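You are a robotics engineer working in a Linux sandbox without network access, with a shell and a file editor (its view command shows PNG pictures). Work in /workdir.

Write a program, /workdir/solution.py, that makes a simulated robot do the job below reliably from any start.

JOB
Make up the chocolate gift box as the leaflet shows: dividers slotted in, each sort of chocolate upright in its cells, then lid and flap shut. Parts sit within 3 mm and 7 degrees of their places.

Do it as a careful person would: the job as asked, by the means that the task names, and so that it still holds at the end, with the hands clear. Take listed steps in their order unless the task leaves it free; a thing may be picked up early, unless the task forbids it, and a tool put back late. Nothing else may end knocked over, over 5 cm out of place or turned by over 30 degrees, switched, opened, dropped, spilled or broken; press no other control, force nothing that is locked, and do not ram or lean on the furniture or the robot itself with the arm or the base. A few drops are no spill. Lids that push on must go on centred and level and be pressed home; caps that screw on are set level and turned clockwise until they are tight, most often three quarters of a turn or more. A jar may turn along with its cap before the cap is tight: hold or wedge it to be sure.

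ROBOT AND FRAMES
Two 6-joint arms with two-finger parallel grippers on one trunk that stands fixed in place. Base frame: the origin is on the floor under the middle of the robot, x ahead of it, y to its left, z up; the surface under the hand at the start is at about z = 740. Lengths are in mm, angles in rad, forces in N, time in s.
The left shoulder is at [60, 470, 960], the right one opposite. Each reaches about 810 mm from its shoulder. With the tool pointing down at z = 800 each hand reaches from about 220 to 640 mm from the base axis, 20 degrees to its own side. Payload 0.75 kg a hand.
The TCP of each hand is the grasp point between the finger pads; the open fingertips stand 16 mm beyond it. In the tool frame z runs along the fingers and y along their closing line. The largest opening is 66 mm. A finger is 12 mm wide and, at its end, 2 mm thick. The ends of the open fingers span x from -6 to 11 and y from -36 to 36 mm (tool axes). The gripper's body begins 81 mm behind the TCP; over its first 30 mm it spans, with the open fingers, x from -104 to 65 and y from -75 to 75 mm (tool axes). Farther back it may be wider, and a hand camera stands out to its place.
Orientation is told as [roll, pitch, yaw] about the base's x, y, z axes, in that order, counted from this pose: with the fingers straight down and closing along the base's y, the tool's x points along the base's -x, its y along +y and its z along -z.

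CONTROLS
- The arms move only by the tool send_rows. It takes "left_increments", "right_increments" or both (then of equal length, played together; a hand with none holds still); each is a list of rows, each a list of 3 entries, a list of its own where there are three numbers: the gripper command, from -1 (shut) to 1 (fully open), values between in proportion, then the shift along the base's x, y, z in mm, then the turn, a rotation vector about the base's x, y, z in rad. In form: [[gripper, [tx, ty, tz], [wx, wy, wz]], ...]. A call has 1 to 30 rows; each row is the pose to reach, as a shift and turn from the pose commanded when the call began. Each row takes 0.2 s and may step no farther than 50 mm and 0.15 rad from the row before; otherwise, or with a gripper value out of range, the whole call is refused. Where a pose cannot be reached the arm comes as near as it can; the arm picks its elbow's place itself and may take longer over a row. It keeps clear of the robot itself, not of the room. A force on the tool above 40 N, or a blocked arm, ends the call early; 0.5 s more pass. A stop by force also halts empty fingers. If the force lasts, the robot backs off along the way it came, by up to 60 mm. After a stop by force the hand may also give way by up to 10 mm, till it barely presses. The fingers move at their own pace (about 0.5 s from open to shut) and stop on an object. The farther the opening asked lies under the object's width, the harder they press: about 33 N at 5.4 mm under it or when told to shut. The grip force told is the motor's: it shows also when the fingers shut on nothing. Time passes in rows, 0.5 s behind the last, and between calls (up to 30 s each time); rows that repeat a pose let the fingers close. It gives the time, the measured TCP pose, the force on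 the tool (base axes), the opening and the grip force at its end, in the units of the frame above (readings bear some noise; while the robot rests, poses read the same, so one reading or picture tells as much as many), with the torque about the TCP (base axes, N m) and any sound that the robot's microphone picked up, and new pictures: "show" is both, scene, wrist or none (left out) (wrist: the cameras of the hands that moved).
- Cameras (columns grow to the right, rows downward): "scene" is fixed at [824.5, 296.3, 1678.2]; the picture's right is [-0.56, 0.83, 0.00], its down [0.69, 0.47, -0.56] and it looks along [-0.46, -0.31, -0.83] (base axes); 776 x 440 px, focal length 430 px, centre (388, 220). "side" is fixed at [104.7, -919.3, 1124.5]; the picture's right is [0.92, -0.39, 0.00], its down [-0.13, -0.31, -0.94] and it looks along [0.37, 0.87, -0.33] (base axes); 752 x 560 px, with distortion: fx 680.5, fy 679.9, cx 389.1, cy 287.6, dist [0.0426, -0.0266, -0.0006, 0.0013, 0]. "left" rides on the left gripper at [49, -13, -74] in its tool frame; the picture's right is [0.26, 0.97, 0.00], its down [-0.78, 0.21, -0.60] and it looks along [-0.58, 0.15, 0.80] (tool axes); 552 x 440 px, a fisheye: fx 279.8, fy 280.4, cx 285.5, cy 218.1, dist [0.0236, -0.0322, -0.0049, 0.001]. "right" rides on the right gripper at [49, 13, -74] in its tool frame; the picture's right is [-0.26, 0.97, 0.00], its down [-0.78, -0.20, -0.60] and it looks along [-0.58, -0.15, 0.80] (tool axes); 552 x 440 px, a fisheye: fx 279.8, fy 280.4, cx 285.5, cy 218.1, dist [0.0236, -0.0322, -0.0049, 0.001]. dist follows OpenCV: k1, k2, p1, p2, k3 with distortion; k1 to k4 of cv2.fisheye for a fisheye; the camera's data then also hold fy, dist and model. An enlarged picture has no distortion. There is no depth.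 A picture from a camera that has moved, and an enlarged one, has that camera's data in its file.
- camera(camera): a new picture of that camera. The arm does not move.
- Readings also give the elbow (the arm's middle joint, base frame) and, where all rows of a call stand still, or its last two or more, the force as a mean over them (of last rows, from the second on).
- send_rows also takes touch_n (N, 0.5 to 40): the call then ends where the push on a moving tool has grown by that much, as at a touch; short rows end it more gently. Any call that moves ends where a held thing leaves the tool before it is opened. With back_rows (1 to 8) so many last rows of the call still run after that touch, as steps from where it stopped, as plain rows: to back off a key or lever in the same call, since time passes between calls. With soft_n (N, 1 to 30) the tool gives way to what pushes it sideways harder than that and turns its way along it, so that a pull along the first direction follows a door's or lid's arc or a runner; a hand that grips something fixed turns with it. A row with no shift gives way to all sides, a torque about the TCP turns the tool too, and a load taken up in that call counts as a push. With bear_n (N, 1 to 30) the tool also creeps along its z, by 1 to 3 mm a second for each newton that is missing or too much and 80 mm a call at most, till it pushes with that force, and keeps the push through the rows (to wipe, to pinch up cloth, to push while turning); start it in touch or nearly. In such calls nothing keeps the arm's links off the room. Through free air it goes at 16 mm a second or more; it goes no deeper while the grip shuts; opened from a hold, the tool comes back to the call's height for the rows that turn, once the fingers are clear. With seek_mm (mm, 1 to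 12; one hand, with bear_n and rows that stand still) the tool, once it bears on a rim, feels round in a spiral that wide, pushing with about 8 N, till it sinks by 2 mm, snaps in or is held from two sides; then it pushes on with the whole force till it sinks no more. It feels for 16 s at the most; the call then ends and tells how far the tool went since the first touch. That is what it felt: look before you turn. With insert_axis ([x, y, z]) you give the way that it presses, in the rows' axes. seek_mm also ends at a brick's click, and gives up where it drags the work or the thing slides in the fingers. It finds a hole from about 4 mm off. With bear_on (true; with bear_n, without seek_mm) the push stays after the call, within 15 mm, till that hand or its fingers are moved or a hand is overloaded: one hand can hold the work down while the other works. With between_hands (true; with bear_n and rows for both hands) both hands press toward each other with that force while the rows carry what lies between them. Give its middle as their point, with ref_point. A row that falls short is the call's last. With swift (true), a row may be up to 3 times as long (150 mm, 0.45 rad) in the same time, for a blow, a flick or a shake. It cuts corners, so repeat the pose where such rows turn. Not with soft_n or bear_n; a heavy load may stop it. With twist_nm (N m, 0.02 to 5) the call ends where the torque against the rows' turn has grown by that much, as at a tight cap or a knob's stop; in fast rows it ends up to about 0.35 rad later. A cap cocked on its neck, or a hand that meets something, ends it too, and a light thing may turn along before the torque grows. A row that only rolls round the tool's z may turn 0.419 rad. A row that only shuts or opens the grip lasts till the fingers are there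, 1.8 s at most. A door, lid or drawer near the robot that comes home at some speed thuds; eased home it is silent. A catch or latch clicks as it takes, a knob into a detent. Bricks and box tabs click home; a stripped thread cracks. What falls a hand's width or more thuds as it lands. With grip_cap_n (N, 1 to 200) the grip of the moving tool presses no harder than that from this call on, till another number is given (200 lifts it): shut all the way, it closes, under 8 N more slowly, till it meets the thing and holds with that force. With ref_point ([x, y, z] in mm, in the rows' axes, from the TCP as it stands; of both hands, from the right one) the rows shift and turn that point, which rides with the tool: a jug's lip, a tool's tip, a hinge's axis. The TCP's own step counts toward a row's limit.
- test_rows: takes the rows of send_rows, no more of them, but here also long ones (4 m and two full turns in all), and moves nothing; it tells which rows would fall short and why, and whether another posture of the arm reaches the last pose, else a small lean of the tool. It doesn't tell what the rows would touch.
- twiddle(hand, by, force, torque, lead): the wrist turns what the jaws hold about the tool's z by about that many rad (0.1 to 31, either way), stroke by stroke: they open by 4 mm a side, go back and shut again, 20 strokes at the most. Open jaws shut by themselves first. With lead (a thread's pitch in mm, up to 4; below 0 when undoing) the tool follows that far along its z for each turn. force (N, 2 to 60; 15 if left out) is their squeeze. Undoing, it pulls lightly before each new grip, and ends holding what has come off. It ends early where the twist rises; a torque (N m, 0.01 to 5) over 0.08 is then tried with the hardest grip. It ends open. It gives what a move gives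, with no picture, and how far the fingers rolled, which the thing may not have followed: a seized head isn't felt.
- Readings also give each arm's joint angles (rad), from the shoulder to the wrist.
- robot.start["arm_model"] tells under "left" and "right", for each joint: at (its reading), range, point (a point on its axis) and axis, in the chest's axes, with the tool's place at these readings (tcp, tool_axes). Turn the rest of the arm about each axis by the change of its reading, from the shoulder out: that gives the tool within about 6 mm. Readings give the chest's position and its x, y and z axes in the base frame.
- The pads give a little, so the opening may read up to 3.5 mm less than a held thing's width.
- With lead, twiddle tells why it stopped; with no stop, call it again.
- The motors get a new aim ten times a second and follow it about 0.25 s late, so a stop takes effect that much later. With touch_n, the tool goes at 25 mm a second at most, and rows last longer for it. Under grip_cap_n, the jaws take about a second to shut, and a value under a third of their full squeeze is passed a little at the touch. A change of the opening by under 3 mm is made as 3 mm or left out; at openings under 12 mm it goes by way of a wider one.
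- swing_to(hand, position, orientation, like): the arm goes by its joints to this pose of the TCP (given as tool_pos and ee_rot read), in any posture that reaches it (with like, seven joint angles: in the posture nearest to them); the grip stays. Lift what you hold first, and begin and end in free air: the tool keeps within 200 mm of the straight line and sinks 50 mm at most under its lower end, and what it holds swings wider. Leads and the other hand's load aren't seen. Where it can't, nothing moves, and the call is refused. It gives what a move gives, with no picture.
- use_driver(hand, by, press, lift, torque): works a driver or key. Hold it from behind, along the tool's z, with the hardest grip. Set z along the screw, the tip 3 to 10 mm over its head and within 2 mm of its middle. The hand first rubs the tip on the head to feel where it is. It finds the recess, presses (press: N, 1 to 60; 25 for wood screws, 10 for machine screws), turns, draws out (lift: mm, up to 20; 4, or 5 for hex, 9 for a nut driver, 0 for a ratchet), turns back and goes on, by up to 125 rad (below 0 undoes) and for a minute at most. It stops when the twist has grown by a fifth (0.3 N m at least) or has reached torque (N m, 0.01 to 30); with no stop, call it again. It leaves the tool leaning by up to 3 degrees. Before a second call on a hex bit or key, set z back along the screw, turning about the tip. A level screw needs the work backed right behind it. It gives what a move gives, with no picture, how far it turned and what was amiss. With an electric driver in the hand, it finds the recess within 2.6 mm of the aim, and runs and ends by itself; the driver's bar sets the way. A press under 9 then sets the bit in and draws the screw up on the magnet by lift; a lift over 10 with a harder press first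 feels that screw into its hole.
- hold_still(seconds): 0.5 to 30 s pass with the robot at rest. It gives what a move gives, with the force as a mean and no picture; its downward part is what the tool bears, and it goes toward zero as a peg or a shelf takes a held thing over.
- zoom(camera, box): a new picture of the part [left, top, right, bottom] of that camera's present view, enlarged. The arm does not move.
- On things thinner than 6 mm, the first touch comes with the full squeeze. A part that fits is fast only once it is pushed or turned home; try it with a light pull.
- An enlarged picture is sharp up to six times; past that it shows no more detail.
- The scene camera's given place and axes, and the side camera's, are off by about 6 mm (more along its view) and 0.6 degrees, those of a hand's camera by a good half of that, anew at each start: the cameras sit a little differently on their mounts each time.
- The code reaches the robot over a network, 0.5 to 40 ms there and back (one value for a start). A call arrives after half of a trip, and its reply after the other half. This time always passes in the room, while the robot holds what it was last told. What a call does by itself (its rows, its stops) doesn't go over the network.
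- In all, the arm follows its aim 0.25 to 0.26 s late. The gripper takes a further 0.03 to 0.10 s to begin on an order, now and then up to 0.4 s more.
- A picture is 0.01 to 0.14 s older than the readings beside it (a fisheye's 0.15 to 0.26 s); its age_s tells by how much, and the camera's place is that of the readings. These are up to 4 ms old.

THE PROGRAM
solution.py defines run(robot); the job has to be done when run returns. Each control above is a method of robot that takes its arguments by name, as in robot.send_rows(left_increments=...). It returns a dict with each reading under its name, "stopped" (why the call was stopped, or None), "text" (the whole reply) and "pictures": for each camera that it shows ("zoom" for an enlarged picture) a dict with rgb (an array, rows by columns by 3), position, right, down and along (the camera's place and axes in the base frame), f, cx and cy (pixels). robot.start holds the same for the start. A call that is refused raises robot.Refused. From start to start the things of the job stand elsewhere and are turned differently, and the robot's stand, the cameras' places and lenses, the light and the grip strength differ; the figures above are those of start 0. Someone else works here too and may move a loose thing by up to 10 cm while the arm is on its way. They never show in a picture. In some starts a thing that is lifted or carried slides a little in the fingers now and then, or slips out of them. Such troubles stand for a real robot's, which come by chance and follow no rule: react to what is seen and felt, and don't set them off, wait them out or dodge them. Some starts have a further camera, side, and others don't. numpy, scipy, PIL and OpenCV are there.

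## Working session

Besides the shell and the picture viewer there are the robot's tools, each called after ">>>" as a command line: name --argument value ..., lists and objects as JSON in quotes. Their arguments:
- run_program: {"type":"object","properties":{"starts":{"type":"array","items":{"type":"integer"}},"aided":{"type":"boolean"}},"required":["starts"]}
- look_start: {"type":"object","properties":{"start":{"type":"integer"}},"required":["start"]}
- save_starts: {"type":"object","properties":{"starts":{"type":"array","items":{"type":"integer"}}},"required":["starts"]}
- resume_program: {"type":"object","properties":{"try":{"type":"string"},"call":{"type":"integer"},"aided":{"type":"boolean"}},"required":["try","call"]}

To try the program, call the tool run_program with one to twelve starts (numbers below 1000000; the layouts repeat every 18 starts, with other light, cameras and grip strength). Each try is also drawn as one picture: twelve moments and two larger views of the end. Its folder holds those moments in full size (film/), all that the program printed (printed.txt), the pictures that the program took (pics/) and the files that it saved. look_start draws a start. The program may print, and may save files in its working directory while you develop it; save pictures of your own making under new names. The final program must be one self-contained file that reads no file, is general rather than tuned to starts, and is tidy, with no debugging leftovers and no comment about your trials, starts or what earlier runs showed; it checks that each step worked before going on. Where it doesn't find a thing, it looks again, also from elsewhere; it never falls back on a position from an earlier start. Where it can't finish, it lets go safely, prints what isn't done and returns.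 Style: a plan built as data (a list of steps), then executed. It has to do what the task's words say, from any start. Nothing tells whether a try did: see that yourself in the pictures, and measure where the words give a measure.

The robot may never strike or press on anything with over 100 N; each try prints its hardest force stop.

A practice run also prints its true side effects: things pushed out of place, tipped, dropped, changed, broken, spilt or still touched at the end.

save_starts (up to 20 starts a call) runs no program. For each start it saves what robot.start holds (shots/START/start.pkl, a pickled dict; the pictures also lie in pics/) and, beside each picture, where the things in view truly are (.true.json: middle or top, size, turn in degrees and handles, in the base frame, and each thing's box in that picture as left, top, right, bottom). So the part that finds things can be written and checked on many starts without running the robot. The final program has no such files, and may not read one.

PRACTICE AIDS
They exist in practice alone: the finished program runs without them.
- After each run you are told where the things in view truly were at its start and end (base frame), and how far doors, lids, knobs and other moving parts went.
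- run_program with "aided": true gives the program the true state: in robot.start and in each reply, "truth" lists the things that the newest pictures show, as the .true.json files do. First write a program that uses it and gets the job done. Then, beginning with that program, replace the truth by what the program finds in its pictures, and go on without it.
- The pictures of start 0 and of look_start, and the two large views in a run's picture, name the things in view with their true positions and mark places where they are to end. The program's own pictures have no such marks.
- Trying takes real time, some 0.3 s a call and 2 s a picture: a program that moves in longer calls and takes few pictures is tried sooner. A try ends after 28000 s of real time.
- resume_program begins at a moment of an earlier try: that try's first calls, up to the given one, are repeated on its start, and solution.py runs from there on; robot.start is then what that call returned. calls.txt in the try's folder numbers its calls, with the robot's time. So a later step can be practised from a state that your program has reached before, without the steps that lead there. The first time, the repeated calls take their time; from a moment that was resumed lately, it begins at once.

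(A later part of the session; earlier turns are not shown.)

```bash
cd /workdir && cat src/k_div.py src/n_stock.py src/z_run.py src/m_lid.py
```

```text
# ------------------------------------------------------------------ dividers

DIVIDER_GRIP = 12.5         # the fingertips' height over a divider's lower edge


def divider_balls(kind):
    half = DIVIDER_HALF[kind] - 3
    return balls_along([[[-half, 0, z], [half, 0, z]] for z in (3, 19)], 3, 14)


def choose_divider_grip(work, hand, slot):
    """The divider and the grip on it that suit both the place where it stands and its slot."""
    kind, place = SLOTS[slot]
    grips = np.array([grip_pose([0, 0, DIVIDER_GRIP + 4 * abs(lean)], yaw, lean)
                      for yaw in (0, np.pi) for lean in (0, -0.15, 0.15, -0.3, 0.3, -0.45, 0.45)])
    balls = hand.balls(10)
    leaning = 6 * np.arccos(-grips[:, 2, 2])
    setting = np.min([work.rate(hand, work.bench.box @ place @ flat(0, 0, 0, flip) @ grips, balls, ["hand"], ample=8)
                      for flip in (0, np.pi)], 0)
    options = [(cost + norm(each.pose[:2, 3] - hand.shoulder[:2]) / 200, each, grip)
               for each in work.bench.dividers if each.kind == kind
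               for cost, grip in zip(leaning + setting + work.rate(hand, each.pose @ grips, balls, [each], ample=8), grips)]
    cost, divider, grip = min(options, key=lambda option: option[0], default=(np.inf, None, None))
    if not np.isfinite(cost):
        raise Trouble(f"no {kind} divider is within reach")
    return divider, grip


def pick_divider(work, hand, slot):
    divider, grip = choose_divider_grip(work, hand, slot)
    hand.opening = 18
    aside = unit((hand.shoulder - divider.pose[:3, 3]) @ divider.pose[:3, 1] * divider.pose[:3, 1])
    work.travel(hand, shifted(divider.pose @ grip, 62 * UP + 68 * aside))
    half = DIVIDER_HALF[divider.kind] + 15
    view = work.look(hand, carry(divider.pose, block_corners(np.array([[-half, -25, 0], [half, 25, 25]]))))
    pose, share = fit_divider(view, divider, 9)
    if share < 0.5:
        raise Trouble(f"the {divider.kind} divider isn't where it was")
    hand.move(shifted(pose @ grip, 30 * UP))
    hand.settle(shifted(pose @ grip, 16 * UP), across=1.5, along=3, tries=3)
    hand.settle(pose @ grip, angle=0.02)
    hand.grip(0, cap=20, rows=6)
    work.bench.dividers.remove(divider)
    hand.take(divider, inv(grip), divider_balls(divider.kind))
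    if hand.width > 6:
        work.let_go(hand, 18, 36)
        raise Trouble("the fingers closed on something thicker than a divider")
    hand.move(shifted(hand.pose, 14 * UP), step=7, learn=False)
    hand.move(shifted(hand.pose, 30 * UP))


def see_held_divider(work, hand, box=None):
    """Looks with both cameras, corrects the divider's pose in the hand, and returns the box's pose.

    The box, if given, is what the last such look returned: from close by the hand sees little of it.
    """
    views = [work.look_at_box(each) for each in (work.other(hand), hand)]
    off = 6 if box is None else 2
    boxes = [work.see_box(views[0]), work.see_box(views[1]) if box is None else box]
    models, poses = zip((DIVIDERS[hand.held.kind], None), *work.bench.parts())
    rigid = len(models) - 2

    def place(x):
        seen = [box @ nudge(six) for box, six in zip(boxes, x.reshape(3, 6))]
        held = inv(seen[1]) @ hand.pose @ hand.hold @ nudge(x[12:])
        first, second = [[inv(view.pose) @ box @ pose for pose in (held, *poses[1:])] for view, box in zip(views, seen)]
        return first[:rigid] + second[:rigid] + [first, second]

    def find(placed, reach):
        return [edges for view, scene in zip(views, placed[-2:])
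                for edges in all_edges(view, list(zip(models, scene)), reach, rigid)]

    spread = np.r_[[1, 1, 1, 0.005, 0.005, 0.005], off * np.array([0.7, 0.7, 0.5, 0.002, 0.002, 0.003]),
                   off * np.array([1, 0.15, 1, 0.002, 0.01, 0.003])]
    x, _, found = fit(place, find, spread, narrowing(5 * off))
    dbg("   shares", [(e.agreeing(p), e.expected) for e, p in zip(found[::rigid], place(x)[::rigid])])
    if hand.width < 0.6 or found[0].agreeing(place(x)[0]) < 0.4 * found[0].expected:
        raise Trouble("the divider isn't in the hand as it should be")
    hand.hold = hand.hold @ nudge(x[12:])
    return boxes[1] @ nudge(x[6:12])


def divider_miss(kind, place, pose):
    """How far a divider is from a place: lengthwise, sideways at its worse end, and its higher end's height."""
    ends = carry(inv(place) @ pose, [[side * DIVIDER_HALF[kind], 0, 0] for side in (-1, 1)])
    return np.array([abs(ends[:, 0].mean()), abs(ends[:, 1]).max(), ends[:, 2].max()])


def watch_box(work, hand):
    """Puts a hand's camera where it sees into the box from a front corner."""
    box = work.bench.box
    hand.grip(OPEN)
    work.travel(hand, work.viewpoint(hand, box[:3, 3] + 25 * UP, 250, slant=0.95, azimuth=yaw_of(box) + 2.25))


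def insert_divider(work, hand, slot):
    """Lowers a divider past the rim and then into its slots, swaying so that the chamfers catch it."""
    kind, place = SLOTS[slot]
    places = np.array([place, place @ flat(0, 0, 0, np.pi)])
    place = places[work.rate(hand, work.bench.box @ places @ inv(hand.hold), hand.balls()[:-len(hand.held_balls)],
                             least=-2, ample=8).argmin()]

    def goal(lift, lengthwise=0.0, sideways=0.0, twist=0.0):
        return box @ place @ flat(lengthwise, sideways, lift, twist / DIVIDER_HALF[kind]) @ inv(hand.hold)

    def sway_down(lifts, lengthwise, sideways):
        beats = 2 * np.pi * np.arange(len(lifts))[:, None] / [4, 4, 7]
        sways = np.sin(beats) * [lengthwise, sideways, 0.7 * sideways]
        hand.move(*(goal(lift, *sway) for lift, sway in zip(lifts, sways)), goal(lifts[-1]), learn=False)

    box = work.bench.box
    work.travel(hand, goal(52))
    box, tries = see_held_divider(work, hand), 0
    for _ in range(12):
        lengthwise, sideways, height = divider_miss(kind, box @ place, hand.pose @ hand.hold)
        dbg("   miss", np.array([lengthwise, sideways, height]), six_of(hand.hold @ frame(tool_turn(0)))*[1,1,1,57,57,57], hand.width)
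        if height < 19.5:
            break
        if height > 42 or (height > 29 and (lengthwise > 2.5 or height < 32)):
            hand.settle(goal(35), angle=0.012)
        elif height > 29:
            sway_down(np.r_[np.linspace(33, 28, 8), 26], 1.0, 0)
        elif height < 23.5 or sideways > 2.5:
            hand.settle(goal(26), across=1.5, angle=0.015, tries=2)
        else:
            sway_down(np.r_[np.linspace(24.5, 18, 14), 16, 14], 0, min(1.2 + 0.5 * tries, 2.5))
            tries += 1
        box = see_held_divider(work, hand, box)
    else:
        raise Trouble("the divider doesn't go into its slots")
    sway_down(np.linspace(13, -2, 12), 0, 0.5)
    dbg("   down", divider_miss(kind, box @ place, hand.pose @ hand.hold))
    work.let_go(hand, 12, 45)


def seat_divider(work, slot):
    hand = work.left
    watch_box(work, work.right)
    if hand.held is None:
        pick_divider(work, hand, slot)
    insert_divider(work, hand, slot)
    work.bench.seated.append(slot)


# ------------------------------------------------------------------ taking stock

def look_into_box(work, hand):
    """A view from straight above the open box, and the box's pose in it."""
    bench = work.bench
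    work.park(work.other(hand))
    hand.opening = OPEN
    work.travel(hand, work.viewpoint(hand, bench.box[:3, 3] + 20 * UP, 215, slant=0.12, azimuth=yaw_of(bench.box) + np.pi / 2))
    view = work.look_at_box(hand)
    return view, work.see_box(view, 10)


def note_strays(work, view, box):
    """Notes chocolates that have got into free cells."""
    bench = work.bench
    for cell, (sort, place) in enumerate(CELLS):
        if cell not in bench.packed:
            floor = carry(box, place)
            found = identify(view.without(bench.covers(box, view.pose[:3, 3], floor + 12 * UP)), [floor], 8)
            if found is not None:
                pose = inv(box) @ found.pose
                dbg("   stray", cell, found.sort, found.axis, pose[:3, 3] - place)
                if found.sort == sort and found.axis[2] > 0.95:
                    bench.packed[cell] = Chocolate(sort, levelled(pose, FLOOR))
                else:
                    bench.chocolates.append(Chocolate(found.sort, bench.box @ pose))


def inspect_box(work):
    """Checks every divider and chocolate once more, and sets right what is amiss."""
    bench, hand = work.bench, work.right
    pack_chocolate(work, len(CELLS))
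    view, box = look_into_box(work, hand)
    offsets = {cell: see_in_cell(work, view, box, sort, cell) for cell, (sort, _) in enumerate(CELLS)}
    for cell, offset in offsets.items():
        if offset is None or norm(offset) > 2.1:
            sort, place = CELLS[cell]
            work.travel(hand, work.viewpoint(hand, carry(bench.box, place), 150, azimuth=yaw_of(bench.box) + np.pi / 2))
            settle_cell(work, hand, sort, cell, check_cell(work, hand, sort, cell))


def put_down(work, hand):
    """Lowers what the hand holds on to the table, as it hangs, and lets go."""
    if hand.held != "box":
        lowest = (carry(hand.pose, hand.balls()[:, :3])[:, 2] - hand.balls()[:, 3]).min()
        load = carry(hand.pose @ hand.hold, hand.held_balls[:, :3].mean(0))
        goal = shifted(hand.pose, free_spots(work, hand)[0] - [*load[:2], lowest])
        work.travel(hand, shifted(goal, 25 * UP))
    else:
        work.bench.box = levelled(hand.pose @ hand.hold)
        goal = work.bench.box @ inv(hand.hold)
    hand.settle(goal, across=4, along=2, angle=0.06, tries=2)
    work.let_go(hand, hand.width + 14, 42)


def free_hands(work, keep_divider):
    """Gets both hands clear of the things; a divider may stay in the hand, as it can't stand on its own."""
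    for hand in work.hands:
        if hand.held is not None and hand.width < (18 if isinstance(hand.held, Chocolate) else 0.6):
            hand.take(None)
        if hand.held == "box":
            put_down(work, hand)
        if clearance(work.bench.obstacles(), hand.pose[None], hand.balls())[0] < 10:
            hand.move(hand.pose_at(work.raised(hand, hand.pose, hand.pose[2, 3] + 36)), step=8, learn=False)
    for hand in work.hands:
        if hand.held is not None and not (keep_divider and isinstance(hand.held, Divider)):
            put_down(work, hand)
        work.park(hand)


def take_stock(work, attempt):
    """After trouble, finds out anew where everything is."""
    bench = work.bench
    free_hands(work, keep_divider=True)
    if not bench.boards:
        return
    if len(bench.packed) == len(CELLS) and bench.lid < LID_OPEN:
        return see_lid(work, work.right)
    try:
        view, box = look_into_box(work, work.right)
    except Trouble:
        work.find_box()
        view, box = look_into_box(work, work.right)
    if work.left.held is None:
        survey(work, offset=35 * about(2, 2.4 * attempt)[:2, 0])
        if len(bench.seated) == len(SLOTS):
            note_strays(work, view, box)


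# ------------------------------------------------------------------ the plan

@dataclass
class Step:
    """An action checks its own result, and raises Trouble where it is amiss."""
    name: str
    action: object
    arguments: tuple = ()
    attempts: int = 5


PLAN = [Step("measure the fingers", Worker.measure_fingers, attempts=2),
        Step("find the box", Worker.find_box, attempts=2),
        Step("calibrate the arms", Worker.calibrate, attempts=3),
        Step("survey the table", survey),
        Step("draw the box near", draw_box_near),
        *[Step(f"slot in divider {slot + 1} ({kind})", seat_divider, (slot,)) for slot, (kind, _) in enumerate(SLOTS)],
        *[Step(f"pack chocolate {count}", pack_chocolate, (count,)) for count in range(1, len(CELLS) + 1)],
        Step("inspect the box", inspect_box),
        Step("shut the lid", shut_lid, attempts=3),
        Step("shut the flap", shut_flap, attempts=3)]


def perform(work, step, failures):
    """Tries a step, taking stock after each failure; tells whether it was done."""
    for attempt in range(step.attempts):
        try:
            if attempt:
                take_stock(work, attempt)
            step.action(work, *step.arguments)
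            return True
        except failures as trouble:
            print(f"{step.name}: {trouble}")
    return False


def run(robot):
    work, failures = Worker(robot), (Trouble, robot.Refused, ValueError, cv2.error)
    undone = list(PLAN)
    while undone and perform(work, undone[0], failures):
        undone.pop(0)
    try:
        free_hands(work, keep_divider=False)
    except failures as trouble:
        print(f"the hands could not be cleared: {trouble}")
    print("Not done: " + ", ".join(step.name for step in undone) if undone else "The box is made up and shut.")


# ------------------------------------------------------------------ lid and flap

STROKE_TURNS = np.array([tool_turn(yaw, lean) for yaw in np.radians(np.arange(0, 360, 15))
                         for lean in (-1.05, -0.9, -0.7, -0.5, -0.25, 0, 0.25, 0.5, 0.7, 0.9, 1.05)])
LID_BAND = solid([], [], [loop(HALF_X - 6.5, HALF_Y - 6.5, 2)[:4]], 12).points
FLAP_BAND = np.array([[x, -25, 1] for x in range(-70, 71, 10)])


def blue_share(view, pose, points):
    pixels = view.spot(carry(pose, points))
    return np.mean(np.where(view.clear(pixels), sample(view.tone, pixels) > 0.2, 0.5))


def see_lid(work, hand):
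    """Looks down on the box, and notes how far lid and flap stand open."""
    bench = work.bench
    work.park(work.other(hand))
    hand.opening = OPEN
    view = work.look_down(hand, bench.box[:3, 3] + 30 * UP, 150, 290, slant=0.15)
    fits = []
    for bench.lid, bench.flap in ((0, 0), (0, FLAP_SHUT), (LID_OPEN, 0)):
        fits.append(work.fit_box(view, bench.box, 20))
    box, share = max(fits, key=lambda each: each[1])
    if share < 0.5:
        raise Trouble("the box isn't where it was")
    angles = np.r_[0, np.linspace(0.2, LID_OPEN, 25)]
    shares = [blue_share(view, box @ lid_pose(angle), LID_BAND) for angle in angles]
    bench.box, bench.lid = levelled(box), angles[np.argmax(shares) * (shares[0] < 0.9)]
    sticks_out = max(blue_share(view, box @ flap_pose(0, angle), FLAP_BAND) for angle in (0, 0.4, 0.8))
    bench.flap = FLAP_SHUT if bench.lid == 0 and sticks_out < 0.4 else 0.0
    dbg("   lid", [round(s, 2) for _, s in fits], np.round(shares, 2)[::3] * 100, round(sticks_out, 2), bench.lid, bench.flap, bench.box[:2, 3])


def stroke_poses(turns, tips):
    """Tool poses for each of the turns (first axis) with the fingertips at each of the points."""
    return frame(np.repeat(turns[:, None], len(tips), 1), tips - TIP * turns[:, None, :, 2])


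def best_stroke(work, strokes, costs, lid_angles):
    """Of strokes in the box's frame, the one where only the fingertips come near: (hand, stroke)."""
    bench, options = work.bench, []
    balls = gripper_balls(0)
    behind_tips = balls[balls[:, 2] < -10]
    for hand in work.hands:
        cost = costs + work.rate(hand, bench.box @ strokes[:, 0], balls, ["hand"], least=4, ample=10)
        for k in np.linspace(1, strokes.shape[1] - 1, 5).astype(int):
            able = np.isfinite(cost)
            if able.any():
                poses = bench.box @ strokes[able, k]
                gap = clearance(bench.lid_blocks(lid_angles[k]), poses, behind_tips)
                cost[able] += (work.rate(hand, poses, behind_tips, ["lid", "hand"], least=3) / 2
                               + np.where(gap > 0, np.maximum(8 - gap, 0) / 4, np.inf))
        options.append((cost.min(), hand, strokes[cost.argmin()]))
    cost, hand, stroke = min(options, key=lambda option: option[0])
    if not np.isfinite(cost):
        raise Trouble("no hand can get at the lid")
    dbg("   stroke", hand.name, round(cost, 1), stroke[0, :3, 2], stroke[0, :3, 0], stroke[0, :3, 3])
    return hand, stroke


def begin_stroke(work, hand, stroke):
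    """Brings the shut fingertips to the stroke's start; returns the stroke as this arm has to aim for it."""
    work.park(work.other(hand))
    hand.opening = OPEN
    box = work.see_box(work.look_down(hand, work.bench.box[:3, 3] + 30 * UP, 120, 230, slant=0.3))
    hand.grip(0, cap=14)
    work.travel(hand, box @ stroke[0])
    hand.settle(box @ stroke[0], across=2, along=2)
    return box @ stroke


def shut_lid(work):
    """Pushes the lid over from behind; past the upright it sinks by its own weight."""
    bench = work.bench
    for _ in range(3):
        if bench.lid == 0:
            return
        angles = np.linspace(bench.lid + 0.22, max(bench.lid - 1.4, 0.03), 16)
        strokes = np.vstack([stroke_poses(STROKE_TURNS, np.array([carry(lid_pose(angle), [x, -45, 5]) for angle in angles]))
                             for x in (-68, -35, 0, 35, 68)])
        hand, stroke = best_stroke(work, strokes, 2 * (1 + strokes[:, 0, 2, 2]), np.minimum(angles - 0.04, bench.lid))
        stroke = begin_stroke(work, hand, stroke)
        hand.move(*stroke, step=7, learn=False)
        bench.lid = angles[-1]
        hand.move(work.backed_off(hand, shifted(hand.pose, 30 * UP), 20))
        see_lid(work, hand)
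    if bench.lid > 0:
        raise Trouble("the lid doesn't stay down")


def shut_flap(work):
    """Folds the flap down the front wall and presses it until its catch takes."""
    bench = work.bench
    for press in (2, 5, 9):
        if bench.flap > 0:
            return
        tips = [carry(flap_pose(0, angle), [0, -23, 2.5 + 4.5 * max(np.sin(angle), 0)])
                for angle in np.linspace(-0.7, FLAP_SHUT, 12)]
        turns = np.array([about(2, aside) @ about(0, lean) @ tool_turn(yaw) for aside in (0, -0.3, 0.3)
                          for lean in (0.45, 0.6, 0.75) for yaw in (-np.pi / 2, np.pi / 2)])
        strokes = np.vstack([stroke_poses(turns, np.add(tips, [x, 0, 0])) for x in (0, -25, 25)])
        costs = abs(strokes[:, 0, 0, 3]) / 20 + 3 * abs(strokes[:, 0, 1, 1])
        hand, stroke = best_stroke(work, strokes, costs, np.full(len(tips), np.pi / 2))
        stroke = begin_stroke(work, hand, stroke)
        inward, hand.clicked = bench.box[:3, 1], False
        hand.move(*stroke, step=6, learn=False)
        if not hand.clicked:
            hand.move(shifted(stroke[-1], press * inward), step=2, learn=False)
        dbg("   flap", press, hand.clicked)
        hand.move(shifted(stroke[-1], -14 * inward + 5 * UP), shifted(stroke[-1], -30 * inward + 55 * UP))
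        see_lid(work, hand)
        if bench.lid > 0:
            raise Trouble("the lid has come open")
    if bench.flap == 0:
        raise Trouble("the flap doesn't stay shut")
```

```bash
cd /workdir && cat src/l_pack.py; cat dev.py e13.py res.py mk.sh fin.sh
```

```text
# ------------------------------------------------------------------ packing chocolates
# A chocolate is gripped across its axis. Its lean is the angle, about the closing line, from the
# fingers' line to its axis: zero when gripped from straight above its top. One that lies or stands
# on its head is gripped with the hand leaning one way and set down with it leaning the other way.

BEARING = 13.5              # where along the tool the pads bear on a chocolate
LEANS = np.radians(np.arange(-180, 180, 7.5))
SPINS = np.radians(np.arange(0, 360, 15))
SPUN = frame(about(2, SPINS))
DROPS = (2, 3.5, 5, 6.5, 8)  # how far over a cell's floor the fingers may let go, for want of room to open in it
STEP_COST = 7.0             # what one more grip is worth, against cramped poses


def chocolate_hold(lean, shallower=0.0):
    """The pose in the tool of a chocolate that is gripped with this lean."""
    rotation = about(1, np.pi - np.asarray(lean))
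    height = np.interp(np.abs(lean), [0.4, 1.0, 2.0], [19.0, 17.0, 12.5])
    return frame(rotation, (BEARING + shallower) * UP - height[..., None] * rotation[..., 2])


def gripper_balls(opening):
    """The gripper, with a margin round its body."""
    return np.vstack([finger_balls(opening), BODY + [0, 0, 0, 3]])


def lean_of(hold):
    return np.arctan2(hold[0, 2], -hold[2, 2])


def free_cell(bench, sort):
    return next((cell for cell, (wanted, _) in enumerate(CELLS) if wanted == sort and cell not in bench.packed), None)


def free_spots(work, hand, chocolate=None):
    """A few roomy places where this hand can set a chocolate down and grip it anew."""
    bench = work.bench
    supports = [(x, y, bench.supports([x, y, TABLE], 28)) for x, y in product(range(280, 521, 20), range(-420, 421, 20))]
    spots = np.array([[x, y, tops[0]] for x, y, tops in supports if tops in ([TABLE], [BOARD_TOP])])
    standing = [(pose, block, is_round) for pose, block, is_round in bench.obstacles([chocolate]) if block[1, 2] > 0]
    room = distances(standing, spots + 15 * UP, 90.0)
    room = np.minimum(room, 30 + distances(bench.obstacles([chocolate]), spots + 14 * UP, 90.0) + 60 * (spots[:, 2] > TABLE))
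    cost = (((norm(spots[:, :2] - hand.shoulder[:2], axis=1) - 400) / 70) ** 2 + ((spots[:, 0] - 400) / 80) ** 2
            + 0.004 * (90 - room) ** 2)
    chosen = []
    for spot in spots[np.argsort(cost)]:
        if len(chosen) < 3 and all(norm(spot - other) > 55 for other in chosen):
            chosen.append(spot)
    return chosen


def ways_down(work, hand, chocolate, hold, spots):
    """The cheapest way to set down a chocolate that is held so: (cost, its pose there, its cell or None)."""
    lean, cell = lean_of(hold), free_cell(work.bench, chocolate.sort)
    balls, without, ways = gripper_balls(30), [chocolate, "hand"], [(np.inf, None, None)]

    def consider(cost, poses, cell=None, **margins):
        cost = cost + work.rate(hand, poses @ inv(hold), balls, without, **margins)
        ways.append((cost.min(), poses[cost.argmin()], cell))

    if abs(lean) < 0.55 and cell is not None:
        seen_end_on = 2.5 * np.exp(-((lean - 0.48) / 0.2) ** 2)
        drops = np.repeat(DROPS, len(SPINS))
        poses = shifted(np.tile(work.bench.box @ flat(*CELLS[cell][1]) @ SPUN, (len(DROPS), 1, 1)), np.outer(drops, UP))
        consider(4 * lean ** 2 + seen_end_on + 0.3 * drops, poses, cell, least=0.6, ample=3)
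    for spot in spots:
        for tilt, steps in ((0, 1), (np.pi / 2, 2)):
            for short in (0, 0.2, 0.35):
                pitch = abs(lean) - tilt - short
                if abs(pitch) < 0.95 and (short == 0 or pitch > 0.45):
                    rotation = about(1, -np.sign(lean) * (tilt + short)) @ turn_onto(
                        about(1, lean - np.pi) @ hold[:3, 2], UP) @ about(1, lean - np.pi) @ hold[:3, :3]
                    lowest = (chocolate_hull(chocolate.sort, 0) @ rotation.T)[:, 2].min()
                    poses = flat(*spot) @ SPUN @ frame(rotation, -10 * rotation[:, 2] * [1, 1, 0] - lowest * UP)
                    cost = STEP_COST * steps + 15 * short ** 2 + 2 * pitch ** 2
                    if tilt:
                        cost = cost + next_grip_cost(work, hand, chocolate, spot, poses[:, :3, 2], balls)
                    consider(cost, poses, least=2, ample=10)
    return min(ways, key=lambda way: way[0])


def lying_turn(axis):
    """The rotation of a lying chocolate whose y axis is level."""
    return about(2, np.arctan2(axis[..., 1], axis[..., 0])) @ about(1, np.pi / 2)


def next_grip_cost(work, hand, chocolate, spot, axes, balls):
    """For each direction in which a chocolate could lie on a spot, the cost of the grip that rights it."""
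    turns = lying_turn(axes)
    poses = frame(turns, spot + RADIUS * UP - 12 * turns[..., 2])
    return np.min([work.rate(hand, poses @ flat(0, 0, 0, spin) @ inv(chocolate_hold(lean)), balls, [chocolate, "hand"], ample=6)
                   for spin in (0, np.pi) for lean in (-0.85, 0.85)], 0)


def plan_grip(work, chocolate, hands):
    """The cheapest grip on a chocolate, its way down counted in: (cost, hand, tool pose, hold, opening)."""
    pose = chocolate.pose
    if abs(chocolate.axis[2]) < 0.7:
        across = unit(np.cross(UP, chocolate.axis))
        pose = frame(np.stack([np.cross(across, chocolate.axis), across, chocolate.axis], 1), pose[:3, 3])
    best = (np.inf,) + (None,) * 4
    for hand in hands:
        spots, onward = free_spots(work, hand, chocolate), {}
        for opening, shallower, least, penalty in ((44, 0, 2.5, 0), (35, 0, 1, 3), (31, 1.5, 0, 8)):
            if best[0] < penalty + STEP_COST * round(np.arccos(np.clip(chocolate.axis[2], -1, 1)) / (np.pi / 2)) + 2:
                break
            holds = chocolate_hold(LEANS, shallower)
            tools = (pose @ SPUN)[None] @ inv(holds)[:, None]
            fair = (tools[..., 2, 2] < -0.52) & (abs(tools[..., 2, 1]) < 0.55)
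            cost = np.full(fair.shape, np.inf)
            cost[fair] = (work.rate(hand, tools[fair], gripper_balls(opening), [chocolate, "hand"], least, least + 6)
                          + penalty + 8 * tools[fair][:, 2, 1] ** 2 + 3 * (1 + tools[fair][:, 2, 2])
                          + 0.3 * np.arccos(np.clip(((tools[fair][:, :3, :3] * hand.pose[:3, :3]).sum((1, 2)) - 1) / 2, -1, 1)))
            for k in np.flatnonzero(cost.min(1) < best[0]):
                if k not in onward:
                    onward[k] = ways_down(work, hand, chocolate, holds[k], spots)[0]
                if cost[k].min() + onward[k] < best[0]:
                    best = cost[k].min() + onward[k], hand, tools[k, cost[k].argmin()], holds[k], opening
    return best


def see_chocolate(work, hand, chocolate):
    """Looks at a loose chocolate and corrects what is known of it; returns how much higher this arm sees it."""
    view = work.look(hand, chocolate.middle + block_corners(np.outer([-1, 1], [38, 38, 12])))
    view = view.without(work.bench.covers(work.bench.box, view.pose[:3, 3], chocolate.middle))
    tops = work.bench.supports(chocolate.middle, 12)
    found = identify(view, [np.r_[chocolate.middle[:2], top] for top in tops], 16)
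    if found is None:
        raise Trouble(f"the {chocolate.sort} chocolate isn't where it was")
    lowest = carry(found.pose, chocolate_hull(found.sort, 0))[:, 2].min()
    rise = min((lowest - top for top in tops), key=abs) * UP
    chocolate.sort, chocolate.pose = found.sort, shifted(found.pose, -rise)
    return rise


def see_held_chocolate(hand, view):
    """Corrects the chocolate's pose in the hand."""
    if hand.width < 18:
        raise Trouble("the chocolate is not in the hand")
    fits = []
    for swing in (0, 0.35, -0.35, 0.8, -0.8):
        hold = nudge([0, 0, BEARING, 0, swing, 0]) @ shifted(hand.hold, -BEARING * UP)
        fits.append(fit_chocolate(view, Chocolate(hand.held.sort, hand.pose @ hold), [3, 0.7, 2.5, 0.01, 0.07, 0.01],
                                  hand.pose[:3, :3]))
        if fits[-1][1] > 0.8:
            break
    found, share = max(fits, key=lambda each: each[1])
    if share < 0.45:
        raise Trouble("the chocolate isn't in the hand as it should be")
    dbg("   hold", (inv(hand.pose) @ found.pose)[:3, 3] - hand.hold[:3, 3], np.degrees([lean_of(hand.hold), lean_of(inv(hand.pose) @ found.pose)]), round(share, 2), len(fits))
    hand.hold = inv(hand.pose) @ found.pose


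def pick_chocolate(work, chocolate):
    """Picks a chocolate up; returns the hand and how much higher it sees things there."""
    hands = work.hands if chocolate.middle[1] > -150 else [work.right]
    cost, hand, tool, hold, opening = plan_grip(work, chocolate, hands)
    for _ in range(4):
        if hand is None:
            raise Trouble(f"no hand can grip the {chocolate.sort} chocolate")
        work.park(work.other(hand))
        hand.opening = 52
        work.travel(hand, work.backed_off(hand, tool, 42))
        rise, hover = see_chocolate(work, hand, chocolate), hand.pose
        cost, hand, tool, hold, opening = plan_grip(work, chocolate, [hand])
        dbg("   see", chocolate.sort, chocolate.middle, chocolate.axis, rise[2], round(cost, 1), hand and (hand.name, np.degrees(lean_of(hold)).round(), opening))
        if hand is not None and norm(turn_of(tool[:3, :3] @ hover[:3, :3].T)) < 0.3:
            break
    else:
        raise Trouble("the looks at a chocolate don't agree")
    tool = shifted(tool, rise)
    hand.opening = opening
    hand.settle(work.backed_off(hand, tool, 20), across=2.5, along=4, tries=2)
    hand.settle(tool, along=1)
    hand.grip(0, cap=5, rows=9)
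    work.bench.chocolates.remove(chocolate)
    hand.take(chocolate, hold, np.array([[0, 0, 12.5, 16.0]]))
    hand.move(shifted(hand.pose, 28 * UP), step=8)
    see_held_chocolate(hand, work.look(hand, carry(hand.pose @ hold, chocolate_hull(chocolate.sort, 10))))
    return hand, rise


def set_on_spot(work, hand, pose, rise):
    chocolate, tool = hand.held, shifted(pose @ inv(hand.hold), rise)
    work.travel(hand, shifted(tool, 22 * UP))
    hand.settle(shifted(tool, 0.5 * UP), across=3, along=1.2, angle=0.05, tries=3)
    hand.grip(hand.width + 14, rows=5)
    hand.take(None)
    posture = np.eye(3) if pose[2, 2] > 0.7 else lying_turn(pose[:3, 2])
    place = carry(pose, 10 * UP)
    chocolate.pose = resting(chocolate.sort, posture, np.r_[place[:2], work.bench.supports(place)[0]])
    work.bench.chocolates.insert(0, chocolate)
    hand.move(work.backed_off(hand, hand.pose, 30))


def release_in_cell(work, hand):
    """Opens the fingers a little and lifts them. If they wedge between the dividers, they try higher up."""
    for _ in range(3):
        width = hand.width
        hand.grip(width + 3.6, rows=6)
        if hand.width > width + 2.6:
            break
        hand.grip(width - 2, rows=6)
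        hand.settle(shifted(hand.pose, 3 * UP), along=1)
    hand.take(None)
    hand.move(shifted(hand.pose, 12 * UP), step=6)
    hand.opening = 50
    hand.move(shifted(hand.pose, 34 * UP))


def set_in_cell(work, hand, pose):
    """Sets the held chocolate into a cell, unless it turns out to have moved in the fingers."""
    place, box, planned = inv(work.bench.box) @ pose, work.bench.box, hand.hold

    def goal(lift):
        return box @ shifted(place, lift * UP) @ inv(hand.hold)

    work.travel(hand, goal(38))
    for _ in range(3):
        view = work.look_at_box(hand)
        box = work.see_box(view)
        see_held_chocolate(hand, view)
        if norm(six_of(inv(planned) @ hand.hold) * [1, 1, 1, 10, 10, 0]) > 2.5:
            return
        far = hand.error(goal(38))[0]
        hand.settle(goal(30), across=2, along=3, tries=3)
        if far < 14:
            break
    hand.move(goal(3), step=8)
    hand.settle(goal(0), across=0.7, along=1, tries=6)
    dbg("   cell", six_of(inv(box @ levelled(place, FLOOR)) @ hand.pose @ hand.hold) * [1, 1, 1, 57, 57, 57], hand.width, 'yaw', round(np.degrees(yaw_of(place))))
    release_in_cell(work, hand)


def see_in_cell(work, view, box, sort, cell):
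    """How far a chocolate of this sort stands from the middle of a cell; None if it isn't seen upright there."""
    place = CELLS[cell][1]
    guess = Chocolate(sort, box @ flat(*place))
    view = view.without(work.bench.covers(box, view.pose[:3, 3], guess.middle))
    score, guess = match_chocolate(view, colour_evidence(view), [guess], 6)[0]
    found, share = fit_chocolate(view, guess, [3, 3, 0.1, 0.002, 0.002, 0.001], box[:3, :3], above=CUP_TOP + 1)
    offset = carry(inv(box), found.pose[:3, 3])[:2] - place[:2]
    dbg("   placed", cell, sort, offset, round(share, 2), round(score, 2), truth_near(work.left, found.middle))
    return offset if share > 0.55 and abs(offset).max() < 7 else None


def check_cell(work, hand, sort, cell):
    view = work.look_at_box(hand)
    box = work.see_box(view.without([carry(work.bench.box @ flat(*CELLS[cell][1]), chocolate_hull(sort, 4))]))
    return see_in_cell(work, view, box, sort, cell)


def pinch_to_middle(work, cell, offset, hands):
    """Shuts the fingertips on a chocolate's shoulders, round the middle of its cell; returns the hand."""
    bench, options = work.bench, []
    for hand, spin in product(hands, SPINS):
        along, across = about(2, -spin)[:2, :2] @ offset
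        opening = round(2 * (RADIUS + abs(across)) + 1.5)
        grips = np.array([grip_pose(CELLS[cell][1] + 20.3 * UP, spin, lean) for lean in (0, -0.15, 0.15, -0.3, 0.3)])
        cost = work.rate(hand, bench.box @ grips, gripper_balls(opening), [bench.packed[cell], "hand"], least=0, ample=2)
        options.append((cost.min() + 2 * along ** 2 + 0.3 * hands.index(hand), hand, grips[cost.argmin()], opening))
    cost, hand, grip, opening = min(options, key=lambda option: option[0])
    if not np.isfinite(cost):
        raise Trouble("the fingers have no room to centre a chocolate")
    work.park(work.other(hand))
    hand.opening = opening
    work.travel(hand, shifted(bench.box @ grip, 34 * UP))
    goal = work.see_box(work.look_at_box(hand)) @ grip
    hand.settle(shifted(goal, 9 * UP), across=0.8, along=2)
    hand.settle(goal, across=0.7, along=0.8)
    hand.grip(2 * RADIUS - 1.5, cap=5, rows=7)
    release_in_cell(work, hand)
    return hand


def settle_cell(work, hand, sort, cell, offset):
    """Notes a chocolate as packed, and centres it where it stands too far out."""
    bench = work.bench
    for attempt in range(5):
        if offset is None:
            bench.packed.pop(cell, None)
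            raise Trouble(f"the {sort} chocolate doesn't stand in its cell")
        bench.packed[cell] = Chocolate(sort, flat(*CELLS[cell][1] + np.r_[offset, 0]))
        if norm(offset) < 1.8 + 0.2 * attempt:
            return
        hand = pinch_to_middle(work, cell, offset, [hand, work.other(hand)])
        offset = check_cell(work, hand, sort, cell)
    raise Trouble(f"the {sort} chocolate can't be centred")


def pack_chocolate(work, count):
    """Handles chocolates, the easiest first, until so many are packed."""
    bench = work.bench
    for _ in range(7):
        if len(bench.packed) >= count:
            return
        if not bench.chocolates:
            raise Trouble("no loose chocolate is in sight")
        chocolate = min(bench.chocolates, key=lambda each: 3 * bench.misses_near(each.middle) - round(each.axis[2])
                        + norm(each.middle - bench.box[:3, 3]) / 1000)
        bench.misses.append(chocolate.middle)
        hand, rise = pick_chocolate(work, chocolate)
        bench.misses.pop()
        for _ in range(4):
            cost, pose, cell = ways_down(work, hand, chocolate, hand.hold, free_spots(work, hand, chocolate))
            if pose is None:
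                raise Trouble("there is no place to set the chocolate down")
            if cell is None:
                set_on_spot(work, hand, pose, rise)
            else:
                set_in_cell(work, hand, pose)
            if hand.held is None:
                break
        else:
            raise Trouble("the chocolate keeps sliding in the fingers")
        if cell is not None:
            settle_cell(work, hand, chocolate.sort, cell, check_cell(work, hand, chocolate.sort, cell))
    raise Trouble("a chocolate doesn't come to stand in its cell")


# ---- development only
import pickle, time, io, base64, zlib, traceback
np.set_printoptions(precision=1,suppress=True,linewidth=170)
LOG=[];SEEN={};CK={};TXT=[];NC=[0,0]
def dbg(*a): TXT.append(' '.join(str(x) for x in a))
def plain(w):
    st=dict(bench={k:v for k,v in w.bench.__dict__.items()},hands=[{k:v for k,v in h.__dict__.items() if k not in('robot','reply')} for h in w.hands],rest={k:v for k,v in w.__dict__.items() if k not in('bench','hands','left','right')})
    b=io.BytesIO()
    class P(pickle.Pickler):
        def persistent_id(s,o): return o.__name__ if o in (Chocolate,Divider) else None if isinstance(o,type) else None
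    class P(pickle.Pickler):
        def persistent_id(s,o): return o.__name__ if isinstance(o,type) and o.__name__ in('Chocolate','Divider') else None
        def reducer_override(s,o):
            if type(o).__name__ in('Chocolate','Divider'): return type(o),tuple(o.__dict__.values())
            return NotImplemented
    P(b).dump(st);return b.getvalue()
def restore(data,robot=None):
    class U(pickle.Unpickler):
        def persistent_load(s,n): return globals()[n]
    st=U(io.BytesIO(data)).load();w=Job.__new__(Job);w.bench=Bench(**st['bench']);w.__dict__.update(st['rest']);hs=[]
    for d in st['hands']:
        h=Hand.__new__(Hand);h.__dict__.update(d);h.robot=robot;hs.append(h)
        if robot: h.reply=robot.start
    w.left,w.right=w.hands=tuple(hs);return w
class Spy:
    def __init__(s,robot): s.r=robot;s.start=robot.start;s.Refused=robot.Refused;s.truth(robot.start)
    def truth(s,r):
        for t in r.get('truth',[]): SEEN[(t['name'],tuple(t['centre']))]=t
    def __getattr__(s,n):
        def call(**k):
            r=getattr(s.r,n)(**k);NC[0]+=1;NC[1]+=n=='zoom';s.truth(r);s.last=r
            for l in r['text'].split('\n'):
                if l.startswith('heard'): dbg('   ',r['time'],l)
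            return r
        return call
_look=Hand.look
def look(self,points):
    v=_look(self,points);r=self.robot.last;c=r['pictures']['zoom']
    import sys
    f=sys._getframe(1);names=[]
    while f and len(names)<5: names.append(f.f_code.co_name);f=f.f_back
    LOG.append(dict(n=len(LOG),call=NC[0],time=self.reply['time'],hand=self.name,stack=names,state=plain(W[0]),pic={k:x for k,x in c.items() if k!='rgb'},truth=r.get('truth')))
    return v
Hand.look=look
W=[None]
def checkpoint(tag): CK[tag]=(NC[0],plain(W[0]));dbg('==',tag,'call',NC[0],'pic',len(LOG),'t',max(h.reply.get('time',0) for h in W[0].hands),'real',round(time.time()-T0),'cpu',round(time.process_time()))
def finish():
    pickle.dump(dict(LOG=LOG,CK=CK,SEEN=SEEN),open('log.pkl','wb'));open('dbg.txt','w').write('\n'.join(TXT)+'\n')
T0=time.time()
def begin(robot):
    spy=Spy(robot)
    if 'RESUME' in globals():
        W[0]=restore(zlib.decompress(base64.b64decode(RESUME[1])),spy);NC[0]=RESUME[0]
    else: W[0]=Job(spy)
    return W[0]
def truth_chocs(w):
    for t in SEEN.values():
        if t['name'].endswith('chocolate'):
            s={'foi':'foil','sta':'star','nut':'nut'}[t['name'][:3]];w.bench.chocolates.append(Chocolate(s,flat(t['centre'][0],t['centre'][1],t['centre'][2]-HEIGHT[s]/2)))

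def _wrap(cls,name,after):
    o=getattr(cls,name)
    def f(self,*a,**k):
        n=NC[0];r=o(self,*a,**k);after(self,NC[0]-n,r,*a,**k);return r
    setattr(cls,name,f)
_wrap(Arm,'settle',lambda h,n,r,goal,**k: dbg('      settle',h.name,n,h.error(goal)*[1,1,1e3],'call',NC[0]))
_wrap(Arm,'grip',lambda h,n,r,*a,**k: dbg('      grip',h.name,round(float(a[0]),1),h.width,h.reply.get(h.name+'_gripper_force'),h.pose[:3,3],'call',NC[0]))
_follow=Arm.follow
def follow(h,path,*a,**k):
    q=h.joints;_follow(h,path,*a,**k)
    if globals().get('JLOG') and abs(path[-1]-q).max()<.15: dbg('         want',(path[-1]-q)*1e3,'miss',(h.joints-path[-1])*1e3,'sag',h.sag*1e3,'band',h.band*1e3)
Arm.follow=follow
BOXLOG=0
def truth_near(h,p,R=None):
    T=h.robot.last.get('truth') or [];T=[t for t in T if t['name'].endswith('chocolate') and norm(np.array(t['centre'])-p)<30]
    return [(t['name'][:4],t['centre'],t['tilt']) for t in T]
_travel=Worker.travel
def travel(w,hand,goal,*a,**k):
    try: return _travel(w,hand,goal,*a,**k)
    except Trouble:
        CK['noway']=(NC[0],plain(w),hand.name,goal);raise
Worker.travel=travel
Job=Worker
def run(robot):
    w=begin(robot);failures=(Trouble,robot.Refused,ValueError,cv2.error)
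    names=['fing','find','cal','survey','near']+[f'div{k}' for k in range(5)]+[f'choc{k}' for k in range(1,13)]+['insp','lid','flap']
    def wrapped(f):
        def g(*a,**k):
            try: return f(*a,**k)
            except failures as t:
                dbg('!!',repr(t),[f'{x.name}' for x in traceback.extract_tb(t.__traceback__)][1:],'call',NC[0],'pic',len(LOG));CK[f'fail{len(CK)}']=(NC[0],plain(w));raise
        return g
    globals()['take_stock']=wrapped(take_stock)
    try:
        for n,step in list(zip(names,PLAN))[names.index(RESUME[2])+1 if 'RESUME' in globals() else 0:]:
            step.action=wrapped(step.action)
            if not perform(w,step,failures): print('GAVE UP',n);break
            checkpoint(n)
            if n=='survey' or n=='near': b=w.bench;dbg(len(b.boards),[d.kind[0] for d in b.dividers],len(b.chocolates),b.box[:2,3],round(np.degrees(yaw_of(b.box))))
            if n==globals().get('STOP'): return
        free_hands(w,False)
    finally: finish()
# python3 res.py RUN TAG [STOP] -> r.py with RESUME
import sys,pickle,zlib,base64
d=pickle.load(open(f'runs/{sys.argv[1]}/log.pkl','rb'));n,st=d['CK'][sys.argv[2]]
open('r.py','w').write(f"RESUME=({n},{base64.b64encode(zlib.compress(st))!r},{sys.argv[2]!r})\n"+(f"STOP={sys.argv[3]!r}\n" if len(sys.argv)>3 else ''));print('resume call',n)
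#!/bin/bash
cd /workdir; cat src/[a-z]_*.py "$@" > /workdir/solution.py
#!/bin/bash
# final build: no dbg lines
cd /workdir; cat src/[a-z]_*.py | grep -v '^ *dbg(' > solution.py; python3 -m py_compile solution.py && wc -l solution.py; grep -n "dbg\|BOXLOG\|truth" solution.py
```

```bash
cd /workdir && cat t38.py off.py t28.py t29.py; ls runs | tail -30; grep -n -A14 "def chocolate_marks" runs/032_start0/solution.py
```

```text
# python3 t38.py RUN.. : all surveys, errors only
import sys
exec(open('off.py').read())
for run in sys.argv[1:]:
    d=load(run);L=d['LOG']
    for first in [e['n'] for e in L if 'survey' in e['stack'] and (e['n']==0 or 'survey' not in L[e['n']-1]['stack'])]:
        views=[];es=[]
        for e in L[first:]:
            if 'survey' not in e['stack']: break
            w,h,v=view_of(e);es.append(e)
            v.hide(carry(inv(v.pose) @ w.bench.box, block_corners(np.array([[-93, -73, 0], [93, 73, RIM]]))));views.append(v)
        b=w.bench;b.misses=[];t0=time.time()
        if not b.boards: b.boards=find_boards(views)
        found=find_chocolates(b,views);tr={tuple(t['centre']):t for e in es for t in e['truth'] or [] if t['name'].endswith('chocolate') and (abs(carry(inv(b.box),t['centre'])[:2])>[85,65]).any()}
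        extra=[(n,c.sort,c.middle.round()) for n,c in enumerate(found) if all(norm(c.middle-t['centre'])>22 for t in tr.values())]
        print(run,first,len(found),'/',12-len(b.packed),f'{time.time()-t0:.0f}s','missed',[(t['name'][:4],t['centre'],t['tilt']) for t in tr.values() if all(norm(c.middle-t['centre'])>22 for c in found)],extra if len(found)>12-len(b.packed) else '')
# offline helpers: load library + logs
import glob,pickle,os,sys
os.system('cat src/[a-y]_*.py dev.py > m/lib.py')
exec(compile(open('m/lib.py').read(),'m/lib.py','exec'),globals())
if 'Job' not in globals(): Job=Worker
from mont import mont
def load(run):
    d=pickle.load(open(f'runs/{run}/log.pkl','rb'));fs=sorted(glob.glob(f'runs/{run}/pics/*_zoom.png'),key=lambda f:int(os.path.basename(f).split('_')[0]))
    fs=fs[len(fs)-len(d['LOG']):]
    for e,f in zip(d['LOG'],fs): e['file']=f
    return d
class FakeRobot:
    def __init__(s,e): s.e=e;s.start={}
    def zoom(s,**k): return dict(pictures=dict(zoom=dict(s.e['pic'],rgb=cv2.imread(s.e['file'])[...,::-1])))
def at(e):
    w=restore(e['state'],FakeRobot(e));h=getattr(w,e['hand']);return w,h
Hand.look=_look
def view_of(e,**attrs):
    w,h=at(e);h.__dict__.update(attrs);return w,h,w.look(h,np.array([[400,0,740.],[420,20,740]]))
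def bgr(v): return np.ascontiguousarray(v.rgb[...,::-1].clip(0,255).astype(np.uint8))
def dots(im,px,col,r=1):
    for p in px: cv2.circle(im,tuple(int(x) for x in np.clip(p*8,-1e5,1e5)),int(r*8),col,-1,cv2.LINE_AA,3)
def tints(d):
    out={}
    for e in d['LOG']:
        if 'calibrate' in e['stack'] and e['hand'] not in out:
            w,h,v=view_of(e,tint=np.zeros(2));h.find_tint(v);out[e['hand']]=h.tint
    return out
def draw_choc(im,v,c,col=(0,255,0),T=None):
    P=inv(v.pose)@c.pose
    for colour,corners in layers(c.sort,P):
        cv2.polylines(im,[cv2.convexHull((v.pixel(carry(P,corners))*16).astype(np.int32))],True,col,1,cv2.LINE_AA,4)
def crop(im,px,r,size=300):
    M=np.array([[size/2/r,0,size/2-px[0]*size/2/r],[0,size/2/r,size/2-px[1]*size/2/r]]);return cv2.warpAffine(im,M,(size,size),flags=cv2.INTER_LINEAR)
def draw_edges(im,found,poses):
    for e,p in zip(found,poses):
        if len(e.points)==0: continue
        m=abs(e.misses(p));dots(im,e.pixels[m<1.2],(0,255,0));dots(im,e.pixels[m>=1.2],(0,0,255))
def draw_solid(im,v,model,pose,col=(255,0,255)):
    P=carry(inv(v.pose)@pose,model.points);dots(im,v.pixel(P[P[:,2]>10]),col,.8)
def zoomed(v,c,size=600,span=48,edges=True,col=(0,255,0),gain=1):
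    k=size/(span*v.focal/norm(c.middle-v.pose[:3,3]));m=v.spot(c.middle)
    im=crop((bgr(v)/255.)**(1/gain)*255,m,size/2/k,size).astype(np.uint8);P=inv(v.pose)@c.pose
    for colour,corners in layers(c.sort,P):
        cv2.polylines(im,[cv2.convexHull((((v.pixel(carry(P,corners))-m)*k+size/2)*16).astype(np.int32))],True,col,1,cv2.LINE_AA,4)
    if edges:
        e=chocolate_edges(v,c.sort,P,4);ms=abs(e.misses(P))<1.2
        dots(im,(e.pixels[ms]-m)*k+size/2,(255,255,0),1.2);dots(im,(e.pixels[~ms]-m)*k+size/2,(255,0,255),1.2)
    return im
def grid(ims,cols,f='v/a.png'):
    ims=ims+[ims[0]*0]*(-len(ims)%cols);cv2.imwrite(f,np.vstack([np.hstack(ims[k:k+cols]) for k in range(0,len(ims),cols)]))
def label(im,t): cv2.putText(im,t,(4,14),0,.45,(0,255,255),1,cv2.LINE_AA);return im
# python3 t28.py RUN:first.. : survey of 8 pictures from first on (default: first survey)
import sys
exec(open('off.py').read())
ims=[]
for arg in sys.argv[1:]:
    run,first=(arg+':').split(':')[:2];d=load(run);L=d['LOG'];first=int(first) if first else next(e['n'] for e in L if 'survey' in e['stack'])
    views=[];es=[]
    for e in L[first:]:
        if 'survey' not in e['stack']: break
        w,h,v=view_of(e);es.append(e)
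        v.hide(carry(inv(v.pose) @ w.bench.box, block_corners(np.array([[-93, -73, 0], [93, 73, RIM]]))));views.append(v)
    b=w.bench
    if not b.boards: b.boards=find_boards(views)
    found=find_chocolates(b,views);tr={tuple(t['centre']):t for e in es for t in e['truth'] or [] if t['name'].endswith('chocolate') and norm(np.array(t['centre'][:2])-b.box[:2,3])>75}
    print(arg,len(found),'wanted',12-len(b.packed),'dividers',[''.join(x.kind[0] for x in find_dividers(b,v)) for v in views])
    print('  missed',[(t['name'][:4],t['centre'],t['tilt']) for t in tr.values() if all(norm(c.middle-t['centre'])>22 for c in found)])
    print('  wrong',[(c.sort,round(c.axis[2]),t['name'][:4],t['centre'],t['tilt']) for t in tr.values() for c in found if norm(c.middle-t['centre'])<=22 and (c.sort[0]!=t['name'][0] or abs(c.axis[2]-np.cos(np.radians(t['tilt'])))>.5)])
    print('  extra',[(c.sort,c.middle.round()) for c in found if all(norm(c.middle-t['centre'])>22 for t in tr.values())])
    for k,v in enumerate(views):
        im=bgr(v);ev=colour_evidence(v)
        for x in find_dividers(b,v): draw_solid(im,v,DIVIDERS[x.kind],x.pose)
        for n,c in enumerate(found):
            if v.clear(v.spot(c.middle)[None])[0] and carry(inv(v.pose),c.middle)[2]>50: draw_choc(im,v,c)
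        ims.append(cv2.resize(im,(440,440)))
grid(ims[:16],4)
# python3 t29.py RUN n.. : identify with rivals
import sys
exec(open('off.py').read())
d=load(sys.argv[1]);L=d['LOG'];ims=[]
for n in map(int,sys.argv[2:]):
    w,h,v=view_of(L[n]);b=w.bench
    c=min(b.chocolates,key=lambda c:norm(c.middle-(h.pose@flat(0,0,55))[:3,3]))
    v=v.without(b.covers(b.box,v.pose[:3,3],c.middle))
    ev=colour_evidence(v);ms=match_chocolate(v,ev,rest_guesses([np.r_[c.middle[:2],t] for t in b.supports(c.middle,12)]),16)
    rivals=[]
    for score, each in ms:
        if score > max(0.15, ms[0][0] - 0.3) and len(rivals) < 5 and not any(each.sort == r.sort and each.axis @ r.axis > 0.6 for r in rivals): rivals.append(each)
    out=[]
    for each in rivals:
        each, share = fit_chocolate(v, each, [5, 5, 8, 0.06, 0.06, 0.3 if abs(each.axis[2]) < 0.7 else 0.01])
        s=match_chocolate(v, ev, [each], 1)[0][0];out.append((s+share,s,share,each))
    out.sort(key=lambda o:-o[0])
    print(n,[(round(float(o[1]),2),round(o[2],2),o[3].sort,o[3].axis) for o in out])
    ims+=[label(zoomed(v,out[0][3],400,edges=False,gain=1.5,col=(0,0,0))*0+crop((bgr(v)/255.)**(1/1.5)*255,v.spot(out[0][3].middle),24*v.focal/norm(out[0][3].middle-v.pose[:3,3]),400).astype(np.uint8),str(n))]+[label(zoomed(v,o[3],400,gain=1.5),f'{o[1]:.2f} {o[2]:.2f}') for o in (out+out)[:2]]
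grid(ims,6 if len(ims)>6 else 3)
013_start0
014_start0
015_start0
016_start0
017_start0
017_start12
017_start16
017_start17
017_start2
017_start5
018_start12
018_start3
019_start12
019_start3
020_start12
021_start3
022_start3
023_start3
024_start3
025_start3
026_start3
027_start3
028_start3
029_start3
030_start3
031_start3
032_start0
032_start12
032_start17
032_start5
759:def chocolate_marks(view, evidence):
760-    """Points of the table near which a picture shows chocolate colours."""
761-    plan = view.plan(TABLE + 20)
762-    x, y, _ = np.moveaxis(plan, -1, 0)
763-    scale = view.focal / np.maximum(carry(inv(view.pose), plan.reshape(-1, 3))[:, 2], 1).reshape(x.shape)
764-    marked = ((np.maximum(evidence["cocoa"], evidence["red"]) > 0.4) & (x > 190) & (x < 740) & (abs(y) < 600)
765-              & (scale > 0.45))
766-    grid = np.zeros((400, 250), np.float32)
767-    np.add.at(grid, ((y[marked] / 3 + 200).astype(int), (x[marked] / 3).astype(int)), 1 / (9 * scale[marked] ** 2))
768-    grid = cv2.GaussianBlur(grid, (0, 0), 2.3)
769-    rows, columns = np.nonzero((grid > 0.06) & (grid >= ndimage.maximum_filter(grid, 7)))
770-    return [np.array([3 * column + 1.5, 3 * (row - 200) + 1.5, TABLE + 20]) for row, column in zip(rows, columns)]
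771-
772-
773-# ------------------------------------------------------------------ hands
```

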